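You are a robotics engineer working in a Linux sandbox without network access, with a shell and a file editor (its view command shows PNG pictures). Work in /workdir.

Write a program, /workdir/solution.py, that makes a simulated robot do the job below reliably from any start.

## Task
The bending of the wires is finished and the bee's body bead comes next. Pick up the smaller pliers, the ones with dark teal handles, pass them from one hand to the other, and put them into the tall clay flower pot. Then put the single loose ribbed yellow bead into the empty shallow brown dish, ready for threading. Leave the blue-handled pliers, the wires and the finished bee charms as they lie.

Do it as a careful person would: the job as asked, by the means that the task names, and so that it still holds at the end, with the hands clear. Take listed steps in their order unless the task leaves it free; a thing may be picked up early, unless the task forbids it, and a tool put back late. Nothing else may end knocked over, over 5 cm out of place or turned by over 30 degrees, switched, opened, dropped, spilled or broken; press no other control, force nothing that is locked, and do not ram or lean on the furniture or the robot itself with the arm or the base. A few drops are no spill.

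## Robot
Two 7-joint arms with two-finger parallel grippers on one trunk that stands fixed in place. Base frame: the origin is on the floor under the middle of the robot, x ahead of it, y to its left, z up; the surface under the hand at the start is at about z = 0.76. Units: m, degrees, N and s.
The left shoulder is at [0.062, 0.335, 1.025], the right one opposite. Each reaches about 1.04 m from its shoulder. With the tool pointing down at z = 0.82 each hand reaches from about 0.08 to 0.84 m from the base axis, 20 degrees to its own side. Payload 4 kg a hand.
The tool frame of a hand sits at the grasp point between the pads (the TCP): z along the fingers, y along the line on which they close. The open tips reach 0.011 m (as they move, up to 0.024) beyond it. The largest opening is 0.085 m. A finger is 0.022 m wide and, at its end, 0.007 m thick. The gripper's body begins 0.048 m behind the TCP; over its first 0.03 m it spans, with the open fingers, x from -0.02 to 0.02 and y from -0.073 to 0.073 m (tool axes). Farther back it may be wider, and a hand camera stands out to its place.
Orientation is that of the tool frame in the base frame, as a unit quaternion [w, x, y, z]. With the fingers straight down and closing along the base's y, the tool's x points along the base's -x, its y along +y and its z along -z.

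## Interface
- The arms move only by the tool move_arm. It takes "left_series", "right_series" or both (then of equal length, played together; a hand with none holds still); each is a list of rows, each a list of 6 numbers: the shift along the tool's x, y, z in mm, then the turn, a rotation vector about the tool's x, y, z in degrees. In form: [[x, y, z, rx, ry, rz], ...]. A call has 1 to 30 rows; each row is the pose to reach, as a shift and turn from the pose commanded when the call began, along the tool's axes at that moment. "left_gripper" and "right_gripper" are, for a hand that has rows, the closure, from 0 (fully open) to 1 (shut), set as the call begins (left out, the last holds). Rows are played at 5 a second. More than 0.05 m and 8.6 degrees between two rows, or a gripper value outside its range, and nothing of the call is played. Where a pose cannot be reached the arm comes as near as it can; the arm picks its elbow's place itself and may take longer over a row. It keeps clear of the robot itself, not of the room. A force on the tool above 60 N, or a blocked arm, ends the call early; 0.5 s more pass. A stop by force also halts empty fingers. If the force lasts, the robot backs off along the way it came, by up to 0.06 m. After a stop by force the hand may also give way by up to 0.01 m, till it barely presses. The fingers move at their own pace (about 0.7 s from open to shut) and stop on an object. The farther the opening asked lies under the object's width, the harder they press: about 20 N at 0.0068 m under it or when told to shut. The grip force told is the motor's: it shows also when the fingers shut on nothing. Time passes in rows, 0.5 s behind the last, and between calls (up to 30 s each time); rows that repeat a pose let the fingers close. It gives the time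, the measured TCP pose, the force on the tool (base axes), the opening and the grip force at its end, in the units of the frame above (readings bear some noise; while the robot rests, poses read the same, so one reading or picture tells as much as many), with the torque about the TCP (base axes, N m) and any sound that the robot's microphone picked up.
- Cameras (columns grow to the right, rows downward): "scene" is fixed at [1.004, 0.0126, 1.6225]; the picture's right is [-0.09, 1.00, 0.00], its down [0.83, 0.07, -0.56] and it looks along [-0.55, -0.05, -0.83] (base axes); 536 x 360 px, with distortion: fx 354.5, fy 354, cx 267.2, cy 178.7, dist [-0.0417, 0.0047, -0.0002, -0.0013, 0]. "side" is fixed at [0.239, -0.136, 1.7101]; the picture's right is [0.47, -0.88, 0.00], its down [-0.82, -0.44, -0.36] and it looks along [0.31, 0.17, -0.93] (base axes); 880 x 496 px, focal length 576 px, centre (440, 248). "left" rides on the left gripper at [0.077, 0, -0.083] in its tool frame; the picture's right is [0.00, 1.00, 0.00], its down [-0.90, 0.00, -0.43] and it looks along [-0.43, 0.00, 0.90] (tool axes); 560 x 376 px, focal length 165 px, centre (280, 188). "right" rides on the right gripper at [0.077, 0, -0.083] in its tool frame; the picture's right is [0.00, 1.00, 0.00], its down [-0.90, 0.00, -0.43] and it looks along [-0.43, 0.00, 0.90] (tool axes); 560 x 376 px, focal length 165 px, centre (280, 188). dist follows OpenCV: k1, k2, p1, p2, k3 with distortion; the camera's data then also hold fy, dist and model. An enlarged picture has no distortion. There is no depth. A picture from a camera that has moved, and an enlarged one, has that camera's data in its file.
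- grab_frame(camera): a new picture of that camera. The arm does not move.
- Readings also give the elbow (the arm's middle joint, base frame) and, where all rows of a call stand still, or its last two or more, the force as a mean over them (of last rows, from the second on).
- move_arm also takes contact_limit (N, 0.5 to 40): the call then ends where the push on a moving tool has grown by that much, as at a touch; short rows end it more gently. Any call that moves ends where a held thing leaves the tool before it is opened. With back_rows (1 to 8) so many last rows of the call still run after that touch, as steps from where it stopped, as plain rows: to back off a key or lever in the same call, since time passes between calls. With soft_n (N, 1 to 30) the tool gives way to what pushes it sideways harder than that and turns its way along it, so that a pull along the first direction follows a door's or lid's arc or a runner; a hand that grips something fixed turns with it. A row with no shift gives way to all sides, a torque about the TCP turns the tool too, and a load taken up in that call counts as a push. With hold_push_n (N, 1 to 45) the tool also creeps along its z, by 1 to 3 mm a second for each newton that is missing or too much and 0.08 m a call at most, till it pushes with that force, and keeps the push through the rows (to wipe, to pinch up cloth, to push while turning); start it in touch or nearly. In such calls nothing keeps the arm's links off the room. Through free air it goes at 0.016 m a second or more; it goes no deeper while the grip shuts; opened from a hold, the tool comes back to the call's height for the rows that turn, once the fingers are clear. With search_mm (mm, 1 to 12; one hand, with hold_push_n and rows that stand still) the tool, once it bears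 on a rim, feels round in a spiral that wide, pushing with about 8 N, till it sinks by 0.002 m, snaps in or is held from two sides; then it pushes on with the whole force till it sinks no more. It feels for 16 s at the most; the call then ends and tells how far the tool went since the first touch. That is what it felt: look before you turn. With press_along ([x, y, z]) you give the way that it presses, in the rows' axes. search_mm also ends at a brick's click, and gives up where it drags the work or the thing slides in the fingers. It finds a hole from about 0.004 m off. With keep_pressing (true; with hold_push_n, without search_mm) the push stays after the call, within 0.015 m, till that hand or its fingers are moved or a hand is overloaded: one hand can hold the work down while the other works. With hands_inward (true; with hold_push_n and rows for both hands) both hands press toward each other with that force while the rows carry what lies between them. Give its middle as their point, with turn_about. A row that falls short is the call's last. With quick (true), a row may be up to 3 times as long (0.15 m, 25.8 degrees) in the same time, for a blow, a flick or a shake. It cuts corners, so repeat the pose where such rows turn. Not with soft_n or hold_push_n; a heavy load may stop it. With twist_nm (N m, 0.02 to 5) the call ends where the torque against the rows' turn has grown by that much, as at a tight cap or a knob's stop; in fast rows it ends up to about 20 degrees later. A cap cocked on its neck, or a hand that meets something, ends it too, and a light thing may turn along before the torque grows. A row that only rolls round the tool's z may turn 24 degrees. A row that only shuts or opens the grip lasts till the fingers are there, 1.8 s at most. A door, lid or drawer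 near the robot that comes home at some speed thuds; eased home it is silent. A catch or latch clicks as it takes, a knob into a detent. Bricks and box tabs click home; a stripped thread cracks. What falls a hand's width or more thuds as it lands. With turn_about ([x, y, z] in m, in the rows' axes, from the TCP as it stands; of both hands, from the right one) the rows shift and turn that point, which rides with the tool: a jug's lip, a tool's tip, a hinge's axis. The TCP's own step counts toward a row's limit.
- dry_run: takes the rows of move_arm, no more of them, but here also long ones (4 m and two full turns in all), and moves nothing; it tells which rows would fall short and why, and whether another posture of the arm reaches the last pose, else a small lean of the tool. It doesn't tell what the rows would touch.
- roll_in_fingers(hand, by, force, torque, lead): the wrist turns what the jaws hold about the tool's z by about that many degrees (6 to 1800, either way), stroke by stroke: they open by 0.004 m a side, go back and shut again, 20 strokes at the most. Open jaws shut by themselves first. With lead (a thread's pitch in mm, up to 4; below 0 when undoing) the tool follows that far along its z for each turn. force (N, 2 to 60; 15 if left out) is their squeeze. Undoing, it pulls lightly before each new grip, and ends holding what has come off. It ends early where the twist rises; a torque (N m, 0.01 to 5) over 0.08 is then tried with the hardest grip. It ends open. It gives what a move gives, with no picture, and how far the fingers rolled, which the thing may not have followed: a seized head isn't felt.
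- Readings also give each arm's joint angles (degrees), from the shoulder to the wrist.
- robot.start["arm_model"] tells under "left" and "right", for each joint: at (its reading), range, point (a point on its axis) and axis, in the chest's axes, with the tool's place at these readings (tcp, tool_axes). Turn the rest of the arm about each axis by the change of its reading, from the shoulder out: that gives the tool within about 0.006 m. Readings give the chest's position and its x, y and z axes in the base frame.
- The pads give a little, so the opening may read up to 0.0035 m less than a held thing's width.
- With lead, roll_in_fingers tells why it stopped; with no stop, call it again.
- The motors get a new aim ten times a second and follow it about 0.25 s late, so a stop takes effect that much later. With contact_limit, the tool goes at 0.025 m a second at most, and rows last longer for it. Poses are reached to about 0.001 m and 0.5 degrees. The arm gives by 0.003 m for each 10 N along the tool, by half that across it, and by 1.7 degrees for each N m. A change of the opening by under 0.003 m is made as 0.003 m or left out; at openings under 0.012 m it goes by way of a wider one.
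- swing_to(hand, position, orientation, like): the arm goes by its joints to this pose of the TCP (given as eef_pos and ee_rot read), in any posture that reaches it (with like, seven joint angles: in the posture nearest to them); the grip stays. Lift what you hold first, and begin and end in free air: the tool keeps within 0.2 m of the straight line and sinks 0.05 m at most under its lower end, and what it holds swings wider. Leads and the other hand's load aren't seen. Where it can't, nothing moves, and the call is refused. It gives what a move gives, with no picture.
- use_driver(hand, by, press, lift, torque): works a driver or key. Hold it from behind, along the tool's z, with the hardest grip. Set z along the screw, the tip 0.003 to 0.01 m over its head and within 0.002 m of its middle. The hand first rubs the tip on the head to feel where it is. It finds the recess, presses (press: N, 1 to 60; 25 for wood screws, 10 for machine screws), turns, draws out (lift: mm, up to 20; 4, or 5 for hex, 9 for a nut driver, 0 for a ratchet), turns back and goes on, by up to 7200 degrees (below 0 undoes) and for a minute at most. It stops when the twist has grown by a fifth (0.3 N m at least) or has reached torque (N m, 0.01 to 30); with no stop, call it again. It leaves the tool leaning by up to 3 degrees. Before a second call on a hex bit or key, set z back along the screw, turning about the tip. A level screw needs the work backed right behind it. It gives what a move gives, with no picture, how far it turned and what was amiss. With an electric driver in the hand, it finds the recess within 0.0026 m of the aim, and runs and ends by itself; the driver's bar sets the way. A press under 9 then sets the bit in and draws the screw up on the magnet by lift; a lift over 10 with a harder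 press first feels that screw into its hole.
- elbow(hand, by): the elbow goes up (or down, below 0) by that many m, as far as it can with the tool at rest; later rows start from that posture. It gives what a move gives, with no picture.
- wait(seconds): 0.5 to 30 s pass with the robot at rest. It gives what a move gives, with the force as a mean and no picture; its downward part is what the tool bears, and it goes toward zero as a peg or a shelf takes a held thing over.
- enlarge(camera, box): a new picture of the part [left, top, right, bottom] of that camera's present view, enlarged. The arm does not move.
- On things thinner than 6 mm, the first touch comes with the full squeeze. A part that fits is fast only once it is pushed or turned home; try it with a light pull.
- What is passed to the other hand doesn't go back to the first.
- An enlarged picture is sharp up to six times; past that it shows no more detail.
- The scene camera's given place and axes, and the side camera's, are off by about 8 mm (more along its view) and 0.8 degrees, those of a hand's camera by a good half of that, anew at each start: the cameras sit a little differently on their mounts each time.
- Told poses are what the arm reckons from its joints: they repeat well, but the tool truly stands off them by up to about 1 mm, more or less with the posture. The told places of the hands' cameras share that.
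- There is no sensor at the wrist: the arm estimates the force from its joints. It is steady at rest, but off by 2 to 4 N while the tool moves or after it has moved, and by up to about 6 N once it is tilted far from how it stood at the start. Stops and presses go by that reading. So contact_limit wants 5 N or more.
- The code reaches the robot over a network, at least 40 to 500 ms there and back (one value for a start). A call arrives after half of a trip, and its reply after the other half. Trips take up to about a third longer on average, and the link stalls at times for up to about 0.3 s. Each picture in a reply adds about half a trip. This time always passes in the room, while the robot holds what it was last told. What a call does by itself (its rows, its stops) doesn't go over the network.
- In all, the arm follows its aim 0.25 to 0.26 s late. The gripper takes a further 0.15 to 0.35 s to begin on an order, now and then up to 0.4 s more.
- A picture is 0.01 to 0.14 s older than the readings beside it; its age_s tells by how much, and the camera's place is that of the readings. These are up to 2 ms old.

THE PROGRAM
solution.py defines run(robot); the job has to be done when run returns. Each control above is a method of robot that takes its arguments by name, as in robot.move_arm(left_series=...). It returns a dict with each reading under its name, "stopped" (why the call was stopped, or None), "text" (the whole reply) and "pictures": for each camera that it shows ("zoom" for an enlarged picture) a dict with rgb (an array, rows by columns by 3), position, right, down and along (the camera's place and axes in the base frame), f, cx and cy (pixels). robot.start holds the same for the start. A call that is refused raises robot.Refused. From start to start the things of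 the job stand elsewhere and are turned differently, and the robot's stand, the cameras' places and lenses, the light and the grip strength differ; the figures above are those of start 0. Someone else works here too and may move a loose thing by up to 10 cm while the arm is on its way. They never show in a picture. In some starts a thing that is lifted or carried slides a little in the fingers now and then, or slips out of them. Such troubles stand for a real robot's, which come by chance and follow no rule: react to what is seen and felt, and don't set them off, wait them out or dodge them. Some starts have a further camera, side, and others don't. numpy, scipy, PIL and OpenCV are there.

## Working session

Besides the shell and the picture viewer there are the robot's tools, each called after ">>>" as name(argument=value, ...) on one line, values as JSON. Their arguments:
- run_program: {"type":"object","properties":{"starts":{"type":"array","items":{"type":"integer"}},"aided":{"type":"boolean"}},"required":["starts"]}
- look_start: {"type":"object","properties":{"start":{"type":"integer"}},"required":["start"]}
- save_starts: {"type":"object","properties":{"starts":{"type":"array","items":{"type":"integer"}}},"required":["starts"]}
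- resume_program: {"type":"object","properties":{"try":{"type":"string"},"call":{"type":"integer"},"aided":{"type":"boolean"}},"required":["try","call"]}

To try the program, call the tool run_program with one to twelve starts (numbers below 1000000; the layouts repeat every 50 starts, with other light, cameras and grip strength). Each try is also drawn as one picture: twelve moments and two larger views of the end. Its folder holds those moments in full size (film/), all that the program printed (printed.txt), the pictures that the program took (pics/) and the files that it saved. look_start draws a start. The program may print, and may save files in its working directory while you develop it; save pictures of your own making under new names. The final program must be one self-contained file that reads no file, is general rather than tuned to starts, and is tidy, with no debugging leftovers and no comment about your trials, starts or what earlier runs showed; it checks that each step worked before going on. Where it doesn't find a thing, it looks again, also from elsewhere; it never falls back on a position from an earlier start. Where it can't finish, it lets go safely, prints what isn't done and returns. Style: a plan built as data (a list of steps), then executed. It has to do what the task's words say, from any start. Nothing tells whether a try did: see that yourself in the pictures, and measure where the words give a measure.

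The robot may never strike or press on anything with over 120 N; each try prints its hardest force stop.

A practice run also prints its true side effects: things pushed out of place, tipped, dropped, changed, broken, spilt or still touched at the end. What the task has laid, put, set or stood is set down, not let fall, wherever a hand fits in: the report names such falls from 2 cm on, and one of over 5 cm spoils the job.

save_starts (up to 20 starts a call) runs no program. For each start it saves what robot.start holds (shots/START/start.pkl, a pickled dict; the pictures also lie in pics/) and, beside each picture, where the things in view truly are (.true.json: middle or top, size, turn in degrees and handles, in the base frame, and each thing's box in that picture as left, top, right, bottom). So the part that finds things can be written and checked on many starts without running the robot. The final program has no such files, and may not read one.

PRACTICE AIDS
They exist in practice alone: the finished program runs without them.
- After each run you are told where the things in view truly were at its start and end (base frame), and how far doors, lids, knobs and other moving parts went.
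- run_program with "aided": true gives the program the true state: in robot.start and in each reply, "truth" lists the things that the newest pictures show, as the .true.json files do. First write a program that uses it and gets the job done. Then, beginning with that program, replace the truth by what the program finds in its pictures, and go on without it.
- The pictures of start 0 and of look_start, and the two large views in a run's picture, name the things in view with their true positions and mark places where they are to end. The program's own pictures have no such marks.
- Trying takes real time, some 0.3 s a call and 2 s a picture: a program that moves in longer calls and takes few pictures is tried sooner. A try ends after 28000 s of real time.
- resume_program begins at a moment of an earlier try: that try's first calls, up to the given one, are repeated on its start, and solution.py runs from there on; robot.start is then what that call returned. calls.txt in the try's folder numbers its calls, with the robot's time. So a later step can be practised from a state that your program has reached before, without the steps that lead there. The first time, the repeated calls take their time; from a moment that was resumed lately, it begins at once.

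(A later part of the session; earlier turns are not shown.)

```bash
cd /workdir && cat src/g_job.py
```

```text
# ----------------------------------------------------------------------------- the job

# A thing of the job: how it is found, and the score from which a sighting counts.
Thing = namedtuple("Thing", "name find sure")
PLIERS = Thing("teal pliers", find_pliers, 0.45)
BEAD = Thing("loose bead", find_bead, 0.45)
FLOWER_POT = Thing("flower pot", find_pot, 0.42)
BROWN_DISH = Thing("brown dish", find_dish, 0.52)
SEARCH_SPOTS = [(0.75, -0.18), (0.5, -0.2), (0.75, 0.18), (0.5, 0.2), (0.95, -0.15), (0.7, -0.42), (0.32, -0.1)]
SWIVELS = (0, 30, -30, 60, -60)  # turns between the pads under which held pliers are looked for


def coloured_area(view, colour, centre, radius):
    """How much of a level disc shows that colour (square metres)."""
    grid = floor_grid(area_round(centre, radius), 0.001, centre[2])
    return float(((view.sample(colour, grid) > 0.4) & (np.linalg.norm(grid - centre, axis=-1) < radius)).sum()) * 1e-6


class Job:
    """What is known and what has been done; the public methods are the steps of the plan."""

    def __init__(self, robot):
        self.rig = Rig(robot)
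        self.seen = {}  # thing: its latest sighting
        self.mistaken = defaultdict(list)  # thing: places where a closer look did not find it
        self.failed_grips, self.blocked = [], []  # tool poses where a grip, places where a laying down failed
        self.gripped_at = None  # the tool pose of the latest grip on the table
        self.edge = table_edge(self.rig.first_views.values())
        self.table_view = self.room = None
        self.searches = Counter()  # thing: how often it was searched for in vain
        self.taker = None  # the hand that the pliers were passed to
        self.carrier = self.carried = self.held = None  # a hand, what it holds, and that thing's pose in it
        self.fetching = False  # the pliers are held by a grip that only serves to bring them nearer
        self.setbacks = 0  # since a hand last took something
        self.released = set()  # things that have left a hand
        self.put_away = set()

    # Finding

    def _note(self, thing, views):
        """Keep the sighting that the views agree on most; the earlier views are the more exact."""
        found = [[s for s in thing.find(view, WORK_AREA) if s.score > thing.sure] for view in views]

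        def votes(seen):
            support = sum(max([s.score for s in others if flat_distance(s.p, seen.p) < 0.06], default=0)
                          for others in found)
            return support / 3 ** sum(flat_distance(p, seen.p) < 0.05 for p in self.mistaken[thing])

        best = max((s for some in found for s in some), key=votes, default=None)
        if best is not None and votes(best) > thing.sure:
            self.seen[thing] = next(s for some in found for s in some if flat_distance(s.p, best.p) < 0.06)
        trace("note", thing.name, [[(s.p[:2].round(3), round(s.score, 2)) for s in some] for some in found])  # dev
        return thing in self.seen

    def _where(self, thing):
        """The thing's last known place; if there is none, it is searched for from one place after another."""
        if thing in self.seen:
            return self.seen[thing].p
        free = [hand for hand in self.rig.hands if hand is not self.carrier]
        for hand in free:
            hand.park()
        if self._note(thing, [self.rig.fixed_view(name) for name in self.rig.first_views]):
            return self.seen[thing].p
        for x, y in SEARCH_SPOTS:
            spot = np.array([x, y, TABLE])
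            hand = self._nearest(self.rig.hands if self.carrier is None else [self.carrier], spot)
            self.rig.other(hand).park()
            hand.travel(lookout(hand, spot))
            if self._note(thing, [hand.look()]):
                return self.seen[thing].p
        self.mistaken[thing].clear()
        self.searches[thing] += 1
        raise (Setback if self.searches[thing] < 3 else Impasse)("the %s could not be found" % thing.name)

    @staticmethod
    def _nearest(hands, point):
        return min(hands, key=lambda hand: flat_distance(hand.shoulder, point))

    def _spot(self, thing, view, near):
        """The thing as a close view shows it round a place, or None."""
        found = [s for s in thing.find(view, area_round(near, 0.19)) if s.score > 0.8 * thing.sure]
        trace("spot", thing.name, [(s.p[:2].round(3), round(s.heading), round(s.score, 2)) for s in found])  # dev
        for seen in sorted(found, key=lambda s: flat_distance(s.p, near) - s.score):
            if thing is not PLIERS:
                trace_truth(thing.name, lying(seen))  # dev
                return seen
            pose, quality = fit_pliers([view], lying(seen), SPRUNG_OPEN, [0.01, 0.01, 0.0005, 0.5, 0.5, 10])
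            trace_truth(thing.name, pose, quality)  # dev
            if quality > 0.6:
                return Sighting(pose.p, azimuth(pose.x), quality)
        return None

    def _measure(self, thing, insist=True):
        """The place of the pot or the dish from a new picture of the nearest hand that has it in view."""
        for _ in range(2):
            near = self._where(thing)
            for hand in sorted(self.rig.hands, key=lambda hand: np.linalg.norm(hand.pose.p - near)):
                if hand.sees(near + UP * 0.04):
                    seen = self._spot(thing, hand.look_round(near + UP * 0.04, 0.17), near)
                    if seen is not None:
                        self.seen[thing] = seen
                        return seen.p
            if not insist:
                return near
            del self.seen[thing]
        return self._where(thing)

    def _obstacles(self):
        pot_top = POT_RIM + (0.028 if PLIERS in self.put_away else 0.0)
        return [Obstacle(self._where(FLOWER_POT), 0.062, pot_top),
                Obstacle(self._where(BROWN_DISH), 0.05, TABLE + 0.021)]

    def _ground(self):
        return Ground(self.edge, self._obstacles(), self.room)

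    def _lies_in(self, thing, hand):
        """Look from above whether the pliers are in the pot, or the bead in the dish."""
        vessel, colour, height, radius = ((FLOWER_POT, "tool", POT_RIM, 0.048) if thing is PLIERS else
                                          (BROWN_DISH, "yellow", DISH_FLOOR + BEAD_RADIUS, 0.044))
        self.rig.other(hand).park()
        centre = self._where(vessel)
        hand.travel(hand.drawn_in(lookout(hand, centre).shifted(UP * (height - DISH_FLOOR) / 2)), FULLY_OPEN)
        view = hand.look_round(centre + UP * 0.04, 0.15)
        self.seen[vessel] = self._spot(vessel, view, centre) or self.seen[vessel]
        area = coloured_area(view, colour, self.seen[vessel].p + UP * (height - TABLE), radius)
        trace("lies in", thing.name, area)  # dev
        if area > 6e-5:
            self.put_away.add(thing)
        self.released.discard(thing)
        return thing in self.put_away

    # Handling

    def _inspect(self, thing, hands):
        """Look at a lying thing from close by; gives its pose and the room round it."""
        for _ in range(3):
            near = self._where(thing)
            hand = self._nearest(hands, near)
            self.rig.other(hand).park()
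            hand.travel(lookout(hand, near), FULLY_OPEN)
            view = hand.look_round(near, 0.17)
            seen = self._spot(thing, view, near)
            if seen is None:
                self.mistaken[thing].append(self.seen.pop(thing).p)
                continue
            self.seen[thing] = seen
            if flat_distance(seen.p, near) < 0.06:
                body = lying(seen).place(pliers_body() if thing is PLIERS else BEAD_BODY)
                return lying(seen), Room(view, area_round(seen.p, 0.15), body, 0.0115, hidden_is_free=True)
        raise Setback("a close look did not find the %s" % thing.name)

    def _grip(self, thing, place, grasp):
        """Take a lying thing, after a last look from just above it."""
        hand, point = grasp.hand, place.place(grasp.site.point)
        trace("grasp", hand.name, grasp.site, grasp.pitch, grasp.opening, grasp.skew, grasp.lean, grasp.cost)  # dev
        self.rig.other(hand).park()
        spare = max(obstacle_gap(grasp.pose, grasp.opening, self._obstacles()[:1]) - 0.02, 0.0)
        hand.travel(grasp.pose.shifted(UP * 0.04), min(grasp.opening + 2 * spare, FULLY_OPEN))
        seen = self._spot(thing, hand.look_round(place.p, 0.11 if thing is PLIERS else 0.06), place.p)
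        goal = grasp.pose
        if seen is not None:
            self.seen[thing], shift = seen, (lying(seen).place(grasp.site.point) - point) * [1, 1, 0]
            if np.linalg.norm(shift) > 0.012 or abs(lying(seen).x @ place.x) < (0.98 if thing is PLIERS else 0.85):
                raise Setback("the %s did not stay in place" % thing.name)
            goal = goal.shifted(shift)
        elif not any(flat_distance(p, place.p) < 0.008 for p in self.mistaken[thing]):
            self.mistaken[thing].append(place.p)
            raise Setback("the %s did not show under the hand" % thing.name)
        hand.follow([goal.shifted(UP * 0.022)] * 4, grasp.opening)
        self.failed_grips.append(goal)
        if hand.feel_to(goal):
            if hand.pose.p[2] > goal.p[2] + 0.004:
                raise Setback("the fingers met something beside the %s" % thing.name)
            hand.go(hand.pose.shifted(UP * 0.0015))
        hand.set_fingers(0.0)
        trace("gripped", hand.opening, (hand.pose.p - goal.p).round(4))  # dev
        if not hand.holds or (grasp.site is JOINT and abs(hand.opening - JOINT.width) > 0.005):
            raise Setback("the fingers did not close on the %s as they should" % thing.name)
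        self.failed_grips.pop()
        self.mistaken[thing].clear()
        self.gripped_at, self.setbacks = hand.pose, 0
        self._take_on(hand, thing, grasp.held)

    def _take_on(self, hand, thing, held):
        self.carrier, self.carried, self.held = hand, thing, held
        hand.load = held.place(pliers_body() if thing is PLIERS else BEAD_BODY)

    def _let_go(self, opening):
        """Open the carrying hand; from now on the thing's place has to be seen anew."""
        hand, thing = self.carrier, self.carried
        self.carrier, self.carried, self.fetching = None, None, False
        self.seen.pop(thing, None)
        self.released.add(thing)
        hand.set_fingers(opening)

    def _leave(self):
        """Let go of a load that rests on the table."""
        thing, place = self.carried, self.carrier.pose @ self.held
        self._let_go(self.carrier.opening + 0.022)
        self.seen[thing] = Sighting(place.p + UP * (PLIERS_HEIGHT - place.p[2]), azimuth(place.x), 1.0)
        self.released.discard(thing)

    def _set_down(self):
        """Lay the load on a free spot, however it is held."""
        hand = self.carrier
        with suppress(Setback, self.rig.robot.Refused):
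            self.rig.other(hand).park()
            tool = resting(hand, self._ground()._replace(room=Room(self.table_view, NEAR_AREA)))
            hand.travel(tool.shifted(UP * (TABLE + 0.03 - hand.lowest(tool))))
        with suppress(Setback, self.rig.robot.Refused):
            if hand.holds:
                hand.feel_to(hand.pose.shifted(UP * (TABLE + TIP_REACH + 0.002 - hand.pose.p[2])))
        self._leave()

    def _carry(self, goal):
        for pose in detour(self.carrier, goal, self._ground()) + [goal]:
            trace("carry", pose.p.round(3))  # dev
            self.carrier.travel(pose)

    def _lower(self, goal, tolerance, what):
        """Set the load down at a pose; it has to come within the tolerance of it."""
        hand, start = self.carrier, self.carrier.pose
        touched = hand.feel_to(goal)
        trace("lowered", touched, (hand.pose.p - goal.p).round(4))  # dev
        if hand.pose.apart(goal)[0] > tolerance:
            hand.go(start)
            raise Setback("something is in the way of the %s" % what)
        if touched:
            hand.follow([hand.pose.shifted(UP * 0.001)])

    def _refit(self, views, opening, slack):
        """Bring the carried pliers' pose in the hand up to date with what the views show."""
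        fits = []
        for angle in SWIVELS:
            fits.append(fit_pliers(views, self.carrier.pose @ swivelled(self.held, angle), opening, slack))
            if fits[0][1] > 0.85:
                break
        pose, quality = max(fits[:1] + [fit for fit in fits if fit[1] > 0.88], key=lambda fit: round(fit[1], 1))
        trace_truth("held pliers", pose, quality, opening)  # dev
        trace("fits", [round(fit[1], 2) for fit in fits], pose.apart(self.carrier.pose @ self.held))  # dev
        if quality < 0.6:
            return False
        self._take_on(self.carrier, PLIERS, self.carrier.pose.inverse() @ pose)
        return True

    def _take_over(self, giver, taker, side):
        """The taker looks at the held-out pliers, pinches one handle, and the giver lets go."""
        def pliers():
            return giver.pose @ self.held

        def look(hand, swivels):
            handles = both_halves(HANDLE_LINE) * [1.4, 1.6, 1] + [0.015, 0, 0]
            return hand.look(np.vstack([(giver.pose @ swivelled(self.held, a)).place(handles) for a in swivels]))

        def check(*choices, slack):
            expected = pliers()
            if not any(self._refit(views, 0.0, slack) for views in choices):
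                raise Setback("the handles were not clearly seen in the giving hand")
            if pliers().apart(expected)[1] > 22:
                raise Setback("the pliers have swivelled in the giving hand")

        first = [look(hand, SWIVELS[:3]) for hand in (taker, giver)
                 if hand is taker or hand.sees(pliers().place([-0.05, 0, 0]))]
        check(first, first[:1], slack=[0.008, 0.004, 0.006, 8, 20, 8])
        taker.go((pliers() @ handle_grip(side)).shifted(-0.06 * pliers().x))
        last = [look(taker, SWIVELS[:1])]
        check(first + last, last, slack=[0.005, 0.003, 0.005, 6, 12, 4])
        grip = pliers() @ handle_grip(side)
        taker.follow(taker.way(taker.pose, grip.shifted(-0.04 * grip.z), 0.005), 0.04)
        taker.feel_to(grip)
        taker.check_at(grip)
        taker.set_fingers(0.0)
        trace("taken", taker.opening, giver.opening)  # dev
        if not (taker.holds and taker.opening < 0.014):
            taker.set_fingers(0.04)
            raise Setback("the %s hand missed the handle" % taker.name)
        self._take_on(taker, PLIERS, taker.pose.inverse() @ pliers() @ springing(side))
        self.taker, self.setbacks = taker, 0
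        giver.set_fingers(0.043)

    # Steps

    def survey(self):
        for hand in self.rig.hands:
            if hand.opening > 0.08:
                hand.calibrate()
        if not self.seen:
            for thing in (PLIERS, BEAD, FLOWER_POT, BROWN_DISH):
                self._note(thing, self.rig.first_views.values())
            for hand in self.rig.hands:
                hand.swing_home()
        self.park()
        self._measure(FLOWER_POT)
        self._measure(BROWN_DISH)
        hand = self._giver()
        self.table_view = hand.look_round(np.array([0.62, 0.1 * hand.side, TABLE]), 0.33)
        self.room = Room(self.table_view, NEAR_AREA, lying(self.seen[PLIERS]).place(pliers_body()), 0.035, True)
        trace("edge", self.edge)  # dev
        cv2.imwrite("room.png", np.uint8(np.clip(self.room.distance * 2000, 0, 255))[::-1, ::-1].T)  # dev

    def _giver(self):
        def cost(hand):
            return (flat_distance(hand.shoulder, self._where(PLIERS))
                    + 3 * max(flat_distance(self.rig.other(hand).shoulder, self._where(FLOWER_POT)) - 0.7, 0))
        return min(self.rig.hands, key=cost)

    def _wanted_grasp(self):
        return potting_grasp if self.taker else passing_grasp

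    def pick_pliers(self):
        """Pliers that fall after the pass are picked up by the hand that they were passed to."""
        if self.taker and PLIERS in self.released and self._lies_in(PLIERS, self.taker):
            return
        hand = self.taker or self._giver()
        place, room = self._inspect(PLIERS, [hand])
        self._measure(FLOWER_POT, insist=False)
        setting = Setting(self._obstacles(), room, self.failed_grips)
        direct = self._wanted_grasp()(hand, place, setting)
        options = [(direct, direct.cost)] if direct else []
        if direct is None or direct.cost > 5:
            fetching = fetching_grasp(hand, place, setting)
            options += [(fetching, fetching.cost + 3)] if fetching else []
        if not options:
            raise Setback("the %s hand cannot get at the pliers" % hand.name)
        grasp = cheapest(options)[0]
        self._grip(PLIERS, place, grasp)
        self.fetching = grasp is not direct

    def lay_handier(self):
        """Lay the pliers on a free spot from which they can be gripped as the next step needs."""
        hand = self.carrier
        room = Room(self.table_view, NEAR_AREA, (hand.pose @ self.held).place(pliers_body()), 0.015)
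        ground = self._ground()._replace(room=room)
        tool = handier_place(hand, self.gripped_at, self.held, self._wanted_grasp(), ground, self.blocked)
        if tool is None:
            raise Setback("there is no free spot for them")
        self._carry(tool.shifted(UP * 0.03))
        self.blocked.append(tool.p)
        self._lower(tool, 0.008, PLIERS.name)
        self.blocked.pop()
        self._leave()

    def pass_pliers(self):
        giver, taker = self.carrier, self.rig.other(self.carrier)
        choice = meeting(giver, taker, self.held, self._ground())
        if choice is None:
            raise Setback("the hands have no place to meet")
        tool, side, _ = choice
        self._carry(tool)
        taker.travel(vantage(giver.pose @ self.held, side), FULLY_OPEN)
        try:
            self._take_over(giver, taker, side)
        finally:
            free = self.rig.other(self.carrier)
            free.back_off(0.1)
            free.park()
        if not taker.holds:
            raise Setback("the pliers did not stay in the %s hand" % taker.name)

    def pot_pliers(self):
        hand, watcher = self.carrier, self.rig.other(self.carrier)

        def way_in(pot):
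            choice = standing(hand, self.held, pot)
            if choice is None:
                raise Setback("the pliers do not go into the pot as they are held")
            axis = (choice[0] @ self.held).x
            return choice[0].shifted(-ENTRY * axis), choice[0].shifted(0.003 * axis)

        pot = self._measure(FLOWER_POT, insist=False)
        for _ in range(3):
            watcher.park()
            self._carry(way_in(pot)[0])
            before, pot = pot, self._measure(FLOWER_POT)
            if flat_distance(before, pot) < 0.03:
                break
        watcher.travel(watcher.drawn_in(Pose(pot + [0, watcher.side * 0.3, 0.26], pointing(-watcher.side * 70, 45))))
        outline = (hand.pose @ self.held).place(pliers_body() * [1.3, 1.8, 1])
        self._refit([watcher.look(outline), hand.look(outline)], SPRUNG_OPEN, [0.006, 0.006, 0.002, 3, 3, 15])
        entry, bottom = way_in(self._measure(FLOWER_POT))
        hand.travel(entry)
        self._lower(bottom, 0.015, PLIERS.name)
        self._let_go(0.026)
        hand.go(hand.drawn_in(entry), step=0.015)
        if not self._lies_in(PLIERS, hand):
            raise Setback("the pliers are not seen in the pot")

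    def pick_bead(self):
        if BEAD in self.released and self._lies_in(BEAD, self._nearest(self.rig.hands, self._where(BROWN_DISH))):
            return
        place, room = self._inspect(BEAD, self.rig.hands)
        self._measure(FLOWER_POT, insist=False)
        setting, options = Setting(self._obstacles(), room, self.failed_grips), []
        for hand in self.rig.hands:
            grasp = bead_grasp(hand, place, setting)
            ending = grasp and laying(hand, grasp.held, self._where(BROWN_DISH), setting.obstacles[:1])
            if ending:
                options.append((grasp, grasp.cost + ending[-1] + hand.is_at(hand.home)))
        if not options:
            raise Setback("no hand can bring the bead to the dish")
        self._grip(BEAD, place, cheapest(options)[0])

    def dish_bead(self):
        hand, dish = self.carrier, self._where(BROWN_DISH)

        def way_in():
            choice = laying(hand, self.held, dish, self._obstacles()[:1])
            if choice is None:
                raise Setback("the %s hand cannot get into the dish" % hand.name)
            return choice[0]

        for _ in range(3):
            self._carry(lookout(hand, dish, way_in().axes))
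            before, dish = dish, self._measure(BROWN_DISH)
            if flat_distance(before, dish) < 0.04:
                break
        self._measure(FLOWER_POT, insist=False)
        tool = way_in()
        hand.travel(tool.shifted(UP * 0.035))
        self._lower(tool, 0.008, BEAD.name)
        self._let_go(hand.opening + 0.012)
        hand.go(hand.pose.shifted(UP * 0.03), step=0.01)
        if not self._lies_in(BEAD, hand):
            raise Setback("the bead is not seen in the dish")

    def park(self):
        for hand in self.rig.hands:
            hand.park()

    def recover(self):
        """After a setback: note a lost load, loosen empty fingers, and give up a grip that keeps failing."""
        if self.carrier is not None and not self.carrier.holds:
            self._let_go(0.026)
        for hand in self.rig.hands:
            if hand is not self.carrier and hand.asked_opening == 0:
                hand.set_fingers(max(hand.opening, 0.01) + 0.016)
        self.setbacks += 1
        if self.carrier is not None and self.setbacks >= 3:
            self._set_down()

    def give_up(self):
        """Set down what a hand still holds, and draw the hands back."""
        if self.carrier is not None:
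            self._set_down()
        with suppress(Setback, self.rig.robot.Refused):
            self.park()


# ----------------------------------------------------------------------------- the plan

Step = namedtuple("Step", "name action is_done tries")
PLAN = [
    Step("look the table over", Job.survey, lambda job: job.table_view is not None, 4),
    Step("pick up the teal pliers", Job.pick_pliers, lambda job: job.carried is PLIERS or PLIERS in job.put_away, 14),
    Step("bring the pliers within easy reach", Job.lay_handier, lambda job: not job.fetching, 9),
    Step("pass the pliers to the other hand", Job.pass_pliers, lambda job: job.taker is not None, 12),
    Step("put the pliers into the pot", Job.pot_pliers, lambda job: PLIERS in job.put_away, 9),
    Step("pick up the loose bead", Job.pick_bead, lambda job: job.carried is BEAD or BEAD in job.put_away, 10),
    Step("put the bead into the dish", Job.dish_bead, lambda job: BEAD in job.put_away, 9),
    Step("draw the hands back", Job.park, lambda job: all(hand.is_at(hand.home) for hand in job.rig.hands), 3),
]


def run(robot):
    """Always work on the first step that is not done, so that a lost load is picked up again."""
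    job, tried = Job(robot), Counter()
    while True:
        step = next((step for step in PLAN if not step.is_done(job)), None)
        if step is None:
            print("All steps are done.")
            return
        if tried[step] == step.tries:
            break
        tried[step] += 1
        try:
            trace("STEP", step.name)  # dev
            step.action(job)
        except (Setback, robot.Refused) as trouble:
            print("%s: %s" % (step.name, trouble))
            job.recover()
            if isinstance(trouble, Impasse):
                break
    job.give_up()
    print("Not done: " + "; ".join(step.name for step in PLAN if not step.is_done(job)))
```

```bash
cd /workdir && cat src/f_plan.py
```

```text
# ----------------------------------------------------------------------------- choosing poses

# A place to grip a lying thing, in its own frame: the point, the azimuth of the part that goes between
# the pads, that part's width, and how much worse than the best site it is.
Site = namedtuple("Site", "point along width cost")
JOINT = Site(np.zeros(3), 0.0, 0.0145, 0.0)
HANDLE_MIDDLES = [Site(np.array([-0.038, side * 0.023, 0]), -side * 29.0, 0.0096, 1.0) for side in (1, -1)]
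HANDLE_ENDS = [Site(np.array([-0.066, side * 0.0325, 0]), -side * 4.0, 0.0096, 2.0) for side in (1, -1)]
BEAD_SITES = [Site(np.zeros(3), 0.0, 0.0105, 0.0), Site(np.zeros(3), 90.0, 0.0195, 2.0)]
BEAD_BODY = np.array([(x, 0.0, 0.0) for x in (-0.005, 0.0, 0.005)])

# A way to grip. skew: how far the thing has to turn to lie square between the pads; lean: how far the
# fingers point along the thing's x; held: the thing's pose in the tool frame once it is gripped.
Grasp = namedtuple("Grasp", "hand site pose pitch opening skew lean held cost")
Obstacle = namedtuple("Obstacle", "centre radius top")
# What a grip has to mind: obstacles, the room on the table (or None), and tool poses that did not work.
Setting = namedtuple("Setting", "obstacles room failed")
# What a load is carried over: the x of the table's near edge, the obstacles, and the room on the table.
Ground = namedtuple("Ground", "edge obstacles room")
PITCHES = [0, 6, -6, 12, -12, 18, -18, 22, -24, 26, -30, 30, 34, 38, 42, 46, 50, 54]
NEAR_AREA = (0.35, 0.9, -0.5, 0.5)  # where things may be laid down
ENTRY = 0.14  # length of the straight way into the pot


def cheapest(options):
    return min(options, key=lambda option: option[-1], default=None)


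def obstacle_gap(pose, opening, obstacles):
    """The least distance from a hand to the obstacles, each taken as an upright cylinder."""
    balls = hand_balls(opening)
    centres, gap = pose.place(balls[:, :3]), 1.0
    for centre, radius, top in obstacles:
        beside, above = np.hypot(*(centres - centre)[:, :2].T) - radius, centres[:, 2] - top
        gap = min(gap, (np.hypot(np.maximum(beside, 0), np.maximum(above, 0)) - balls[:, 3]).min())
    return gap


def drop_risk(points, ground):
    """How bad a fall of the load would be at each point: off the table, into a vessel, or onto another thing."""
    gaps = [np.linalg.norm((points - centre)[..., :2], axis=-1) - radius for centre, radius, _ in ground.obstacles]
    return (8 * ramp(points[..., 0] - ground.edge, 0.2, 0.0) + 5 * ramp(np.min(gaps, 0), 0.12, 0.0)
            + 2 * ramp(ground.room.at(points), 0.08, 0.0))


def way_cost(places, ground):
    """The length of a way through the places, weighted by the risk along it."""
    return sum(flat_distance(a, b) * (1 + drop_risk(np.linspace(a, b, 20), ground).mean())
               for a, b in zip(places, places[1:]))


def hands_gap(pose, opening, other_pose, other_opening):
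    a, b = hand_balls(opening), hand_balls(other_opening)
    apart = np.linalg.norm(pose.place(a[:, :3])[:, None] - other_pose.place(b[:, :3]), axis=-1)
    return (apart - a[:, 3:] - b[:, 3]).min()


def strain(hand, pose):
    """How awkward a pose is for an arm; infinite where it is out of reach."""
    if not hand.reaches(pose):
        return np.inf
    lean, twist = hand.lean_and_twist(pose)
    return ((np.linalg.norm(lean) / 45) ** 2 + (twist / 95) ** 4 + ramp(hand.stretch(pose), 0.70, ARM_REACH)
            + 1.5 * ramp(hand.wrist_bend(pose), 35, 10))


def fingertips_at(point, heading, pitch, floor, depth=0.004):
    """The tool pose with the shut fingertips just clear of the floor, their lowest `depth` centred on the point."""
    slant, low_side = np.radians(max(abs(pitch), 0.01)), (-1 if pitch >= 0 else 1)
    chord = min(depth / np.tan(slant), 2 * PAD_HALF_WIDTH * np.cos(slant)) - depth * np.tan(slant)
    corner = np.array([point[0], point[1], floor + 0.0012 * np.cos(2 * slant)]) + low_side * chord / 2 * level(heading)
    axes = pointing(heading, pitch)
    return Pose(corner - axes @ [low_side * PAD_HALF_WIDTH, 0, TIP_REACH], axes)


def footprint(point, heading, opening):
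    """Points on the table under the two fingers."""
    spots = [(x, side * (opening / 2 + y), 0) for x in (-0.011, -0.005, 0, 0.005, 0.011)
             for y in (0, 0.008) for side in (1, -1)]
    return Pose(point, turn(UP * heading)).place(spots)


def grasps(hand, place, body, sites, skews, setting):
    """All the ways for a hand to grip a thing that lies at the place."""
    points, (obstacles, room, failed) = place.place(body), setting
    for site, skew, flip in product(sites, skews, (0, 180)):
        point, heading = place.place(site.point), azimuth(place.x) + site.along + skew + flip
        if abs(wrap(heading - hand.outward(point))) > 120:
            continue
        openings = []
        for spare in (0.02, 0.028, 0.036):
            feet = footprint(point, heading, site.width + spare)
            if np.linalg.norm((feet[:, None] - points)[..., :2], axis=-1).min() > 0.0115:
                crowding = 0.0 if room is None else 4 * ramp(room.at(feet).min(), 0.006, 0.0)
                openings.append((site.width + spare, crowding + 30 * (spare - 0.02)))
        if not openings:
            continue
        opening, cost = cheapest(openings)
        cost += site.cost + (skew / 15) ** 2
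        squared = Pose(point, turn(UP * skew)) @ Pose(place.p - point, place.axes)
        if room is not None:
            cost += 3 * abs(skew) / 20 * ramp(room.at(squared.place(body)).min(), 0.007, 0.002)
        for pitch in PITCHES:
            # Fingers that slant towards the nose need their low corner near the hinge, or they ride up on it.
            lean = float(np.degrees(np.arcsin(pointing(heading, pitch)[:, 2] @ squared.x)))
            pose = fingertips_at(point, heading, pitch, TABLE, 0.0018 if site is JOINT and lean > 1 else 0.004)
            gap = obstacle_gap(pose, opening, obstacles) if hand.stretch(pose) < hand.reach else 0.0
            effort = strain(hand, pose) if gap > 0.004 else np.inf
            if effort < np.inf:
                effort += sum(3.0 for gone, angle in map(pose.apart, failed) if gone < 0.012 and angle < 15)
                yield Grasp(hand, site, pose, pitch, opening, skew, lean, pose.inverse() @ squared,
                            cost + effort + 4 * ramp(gap, 0.03, 0.004))


def passing_grasp(hand, pliers, setting):
    """A grip on the joint, which shuts the pliers and leaves their handles free for the other hand."""
    found = grasps(hand, pliers, pliers_body(), [JOINT], range(-12, 13, 4), setting)
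    return cheapest(grasp for grasp in found if -40.5 < grasp.lean < 22.5)


def potting_grasp(hand, pliers, setting):
    """A slanting grip on a handle's end, with which the pliers can be stood in the pot."""
    found = grasps(hand, pliers, pliers_body(), HANDLE_ENDS, range(-12, 13, 4), setting)
    return cheapest(grasp for grasp in found if grasp.lean > 36)


def fetching_grasp(hand, pliers, setting):
    """Any grip that lifts the pliers."""
    sites = [JOINT] + HANDLE_MIDDLES + HANDLE_ENDS
    return cheapest(grasps(hand, pliers, pliers_body(), sites, range(-42, 43, 6), setting))


def bead_grasp(hand, bead, setting):
    return cheapest(grasps(hand, bead, BEAD_BODY, BEAD_SITES, range(-40, 41, 8), setting))


def handier_place(hand, gripped_at, held, next_grasp, ground, blocked):
    """The tool pose that lays the gripped pliers on a free spot from which next_grasp can take them."""
    was, obstacles = gripped_at @ held, ground.obstacles
    spots = floor_grid(NEAR_AREA, 0.025, was.p[2]).reshape(-1, 3)
    body, options = np.vstack([pliers_body(), footprint(np.zeros(3), 0.0, 0.05)]), []
    for angle in range(-165, 181, 15):
        axes = turn(UP * angle) @ was.axes
        clear = ground.room.at(spots[:, None] + body @ axes.T).min(1)
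        costs = abs(angle) / 60 + 4 * ramp(clear, 0.05, 0.015) + 0.5 * drop_risk(spots, ground)
        for spot, cost in zip(spots[clear > 0.015], costs[clear > 0.015]):
            cost += flat_distance(spot, was.p) / 0.15 + 3 * ramp(flat_distance(spot, hand.shoulder), 0.62, 0.8)
            options.append((Pose(spot, axes), cost))
    fitting = []
    for place, cost in sorted(options, key=lambda option: option[-1]):
        tool = place @ held.inverse()
        if (strain(hand, tool) < 5 and obstacle_gap(tool, 0.05, obstacles) > 0.03
                and all(flat_distance(tool.p, p) > 0.08 for p in blocked)):
            again = next_grasp(hand, place, Setting(obstacles, None, ()))
            if again is not None and again.skew == 0 and again.cost < again.site.cost + 3:
                fitting.append((tool, cost + strain(hand, tool) + again.cost))
            if len(fitting) == 12:
                break
    return cheapest(fitting)[0] if fitting else None


def resting(hand, ground):
    """The tool pose with the fingertips on a free spot and the load as flat as may be."""
    spots = floor_grid(NEAR_AREA, 0.02, TABLE).reshape(-1, 3)
    costs = (drop_risk(spots, ground) + 6 * ramp(ground.room.at(spots), 0.12, 0.0)
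             + np.abs(np.linalg.norm((spots - hand.shoulder)[:, :2], axis=1) - 0.6) / 0.07)
    spot, options = spots[np.argmin(costs)], []
    for twist, pitch in product((0, 45, -45, 90, -90), range(-50, 51, 10)):
        pose = fingertips_at(spot, hand.outward(spot) + twist, pitch, TABLE)
        options.append((pose, np.ptp(pose.place(hand.load)[:, 2]) / 0.005 + min(strain(hand, pose), 99)
                        + 20 * ramp(obstacle_gap(pose, 0.04, ground.obstacles), 0.03, 0.0)))
    return cheapest(options)[0]


def detour(hand, goal, ground):
    """Poses to go through so that a load on its way to the goal stays over free table."""
    way = hand.way(hand.raised(hand.pose), hand.raised(goal), 0.02)
    aside = level(azimuth(goal.p - hand.pose.p) + 90)
    corners = [pose.shifted(shift * aside) for pose, shift in product(way[1:-1:2], (0.07, -0.07, 0.14, -0.14))]
    return min([[]] + [[pose] for pose in corners if strain(hand, pose) < 3],
               key=lambda via: 0.12 * len(via) + way_cost([pose.p for pose in (way[0], *via, way[-1])], ground))


def springing(side):
    """How the shut pliers' frame turns when they spring open with the handle on that side held fast."""
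    return Pose(np.zeros(3), turn(UP * side * SPRUNG_OPEN / 2))


def handle_grip(side):
    """The pose, in the shut pliers' frame, of a tool that pinches the end of one handle from behind."""
    return springing(side) @ Pose([-0.085, side * 0.031, 0], axes_from([1, 0, 0], [0, side, 0]))


def swivelled(held, angle):
    """A load's pose in the tool frame after it has turned by that angle between the pads."""
    pads = Pose([0, 0, 0.015], np.eye(3))
    return pads @ Pose(np.zeros(3), turn([0, angle, 0])) @ pads.inverse() @ held


def meeting(giver, taker, held, ground):
    """Where the giver holds the pliers out, and on which side of them the taker grips."""
    start, obstacles = (giver.pose @ held).p, ground.obstacles

    def options(spot, spot_cost):
        for heading, slope in product(range(-140, -39, 20), range(15, 61, 15)):
            pliers = Pose(spot, turn(UP * heading * taker.side) @ turn([0, slope, 0]))
            tool = pliers @ held.inverse()
            cost = spot_cost + strain(giver, tool)
            for side in (1, -1) if cost < np.inf and tool.z[2] < 0.01 else ():
                grip = pliers @ handle_grip(side)
                gap = min(hands_gap(tool, 0.04, grip, 0.04), obstacle_gap(tool, 0.04, obstacles),
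                          obstacle_gap(grip, 0.04, obstacles))
                total = cost + strain(taker, grip) + strain(taker, vantage(pliers, side)) + 5 * ramp(gap, 0.03, 0.0)
                if total < np.inf and gap > 0:
                    yield tool, side, total

    spots = [(spot, drop_risk(spot, ground) + way_cost([start, spot, obstacles[0].centre], ground)
              + flat_distance(spot, (0.55, 0.0)) / 0.2)
             for spot in floor_grid((0.45, 0.81, -0.25, 0.26), 0.05, CRUISE + 0.023).reshape(-1, 3)]
    choices = (cheapest(options(*spot)) for spot in sorted(spots, key=lambda option: option[-1]))
    return cheapest(islice(filter(None, choices), 16))


def vantage(pliers, side):
    """Where the taker stands to see the flat side of the handles."""
    return (pliers @ handle_grip(side)).shifted(-0.13 * pliers.x + 0.07 * pliers.z)


def pot_room(points, pot):
    """How far points are from the inner wall of the pot; those above its rim are free."""
    wall = np.interp(points[..., 2], [POT_FLOOR, POT_RIM, POT_RIM + 0.02], [0.033, POT_MOUTH, POT_MOUTH + 0.02])
    return wall - np.linalg.norm((points - pot)[..., :2], axis=-1)


def standing(hand, held, pot):
    """The tool pose that stands the pliers on their nose in the pot."""
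    body, balls, options = pliers_body(), hand_balls(0.026), []
    shifts = floor_grid((-0.03, 0.031, -0.03, 0.031), 0.004, 0.0).reshape(-1, 3)
    for heading, lean, towards in product(range(0, 360, 15), (10, 17, 24), range(0, 360, 45)):
        axes = turn(UP * heading) @ turn(level(towards) * lean) @ turn([0, 90, 0])
        points = body @ axes.T
        origin = np.array([pot[0], pot[1], POT_FLOOR + 0.001 - points[:, 2].min()])
        tool = Pose(origin, axes) @ held.inverse()
        if not hand.reaches(tool):
            continue
        centres = tool.place(balls[:, :3]) + shifts[:, None]
        to_rim = np.hypot(np.linalg.norm((centres - pot)[..., :2], axis=-1) - 0.0565,
                          np.maximum(centres[..., 2] - POT_RIM + 0.004, 0)) - 0.005 - balls[:, 3]
        margins = np.minimum(pot_room(origin + points + shifts[:, None], pot).min(1) - HANDLE_RADIUS, to_rim.min(1))
        tool = tool.shifted(shifts[np.argmax(margins)])
        cost = strain(hand, tool) + strain(hand, tool.shifted(-ENTRY * axes[:, 0])) + 1.5 * axes[0, 2] ** 2
        cost += hand.pose.apart(tool)[1] / 40
        if margins.max() > 0.002 and cost < np.inf:
            options.append((tool, cost - margins.max() / 0.003))
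    return cheapest(options)


def lookout(hand, point, axes=None):
    """A pose above all things with the fingers pointing at the point; as upright as may be if no axes are given."""
    for axes in [pointing(hand.outward(point), pitch) for pitch in range(0, 41, 5)] if axes is None else [axes]:
        pose = Pose(point + axes[:, 2] * (CRUISE + 0.035 - point[2]) / axes[2, 2], axes)
        if hand.stretch(pose) < 0.7:
            break
    return hand.drawn_in(pose)


def laying(hand, held, dish, obstacles):
    """The tool pose that lays the bead in the middle of the dish."""
    options = []
    for twist, pitch in product(range(-100, 101, 20), PITCHES):
        tool = fingertips_at(dish, hand.outward(dish) + twist, pitch, DISH_FLOOR)
        bead = tool @ held
        tool = tool.shifted(UP * max(DISH_FLOOR + BEAD_RADIUS - bead.place(BEAD_BODY)[:, 2].min(), 0.0))
        gap = obstacle_gap(tool, 0.035, obstacles)
        cost = strain(hand, tool) + 4 * ramp(gap, 0.04, 0.004) + 4 * bead.x[2] ** 2
        if gap > 0.004 and cost < np.inf:
            options.append((tool, cost))
    return cheapest(options)
```

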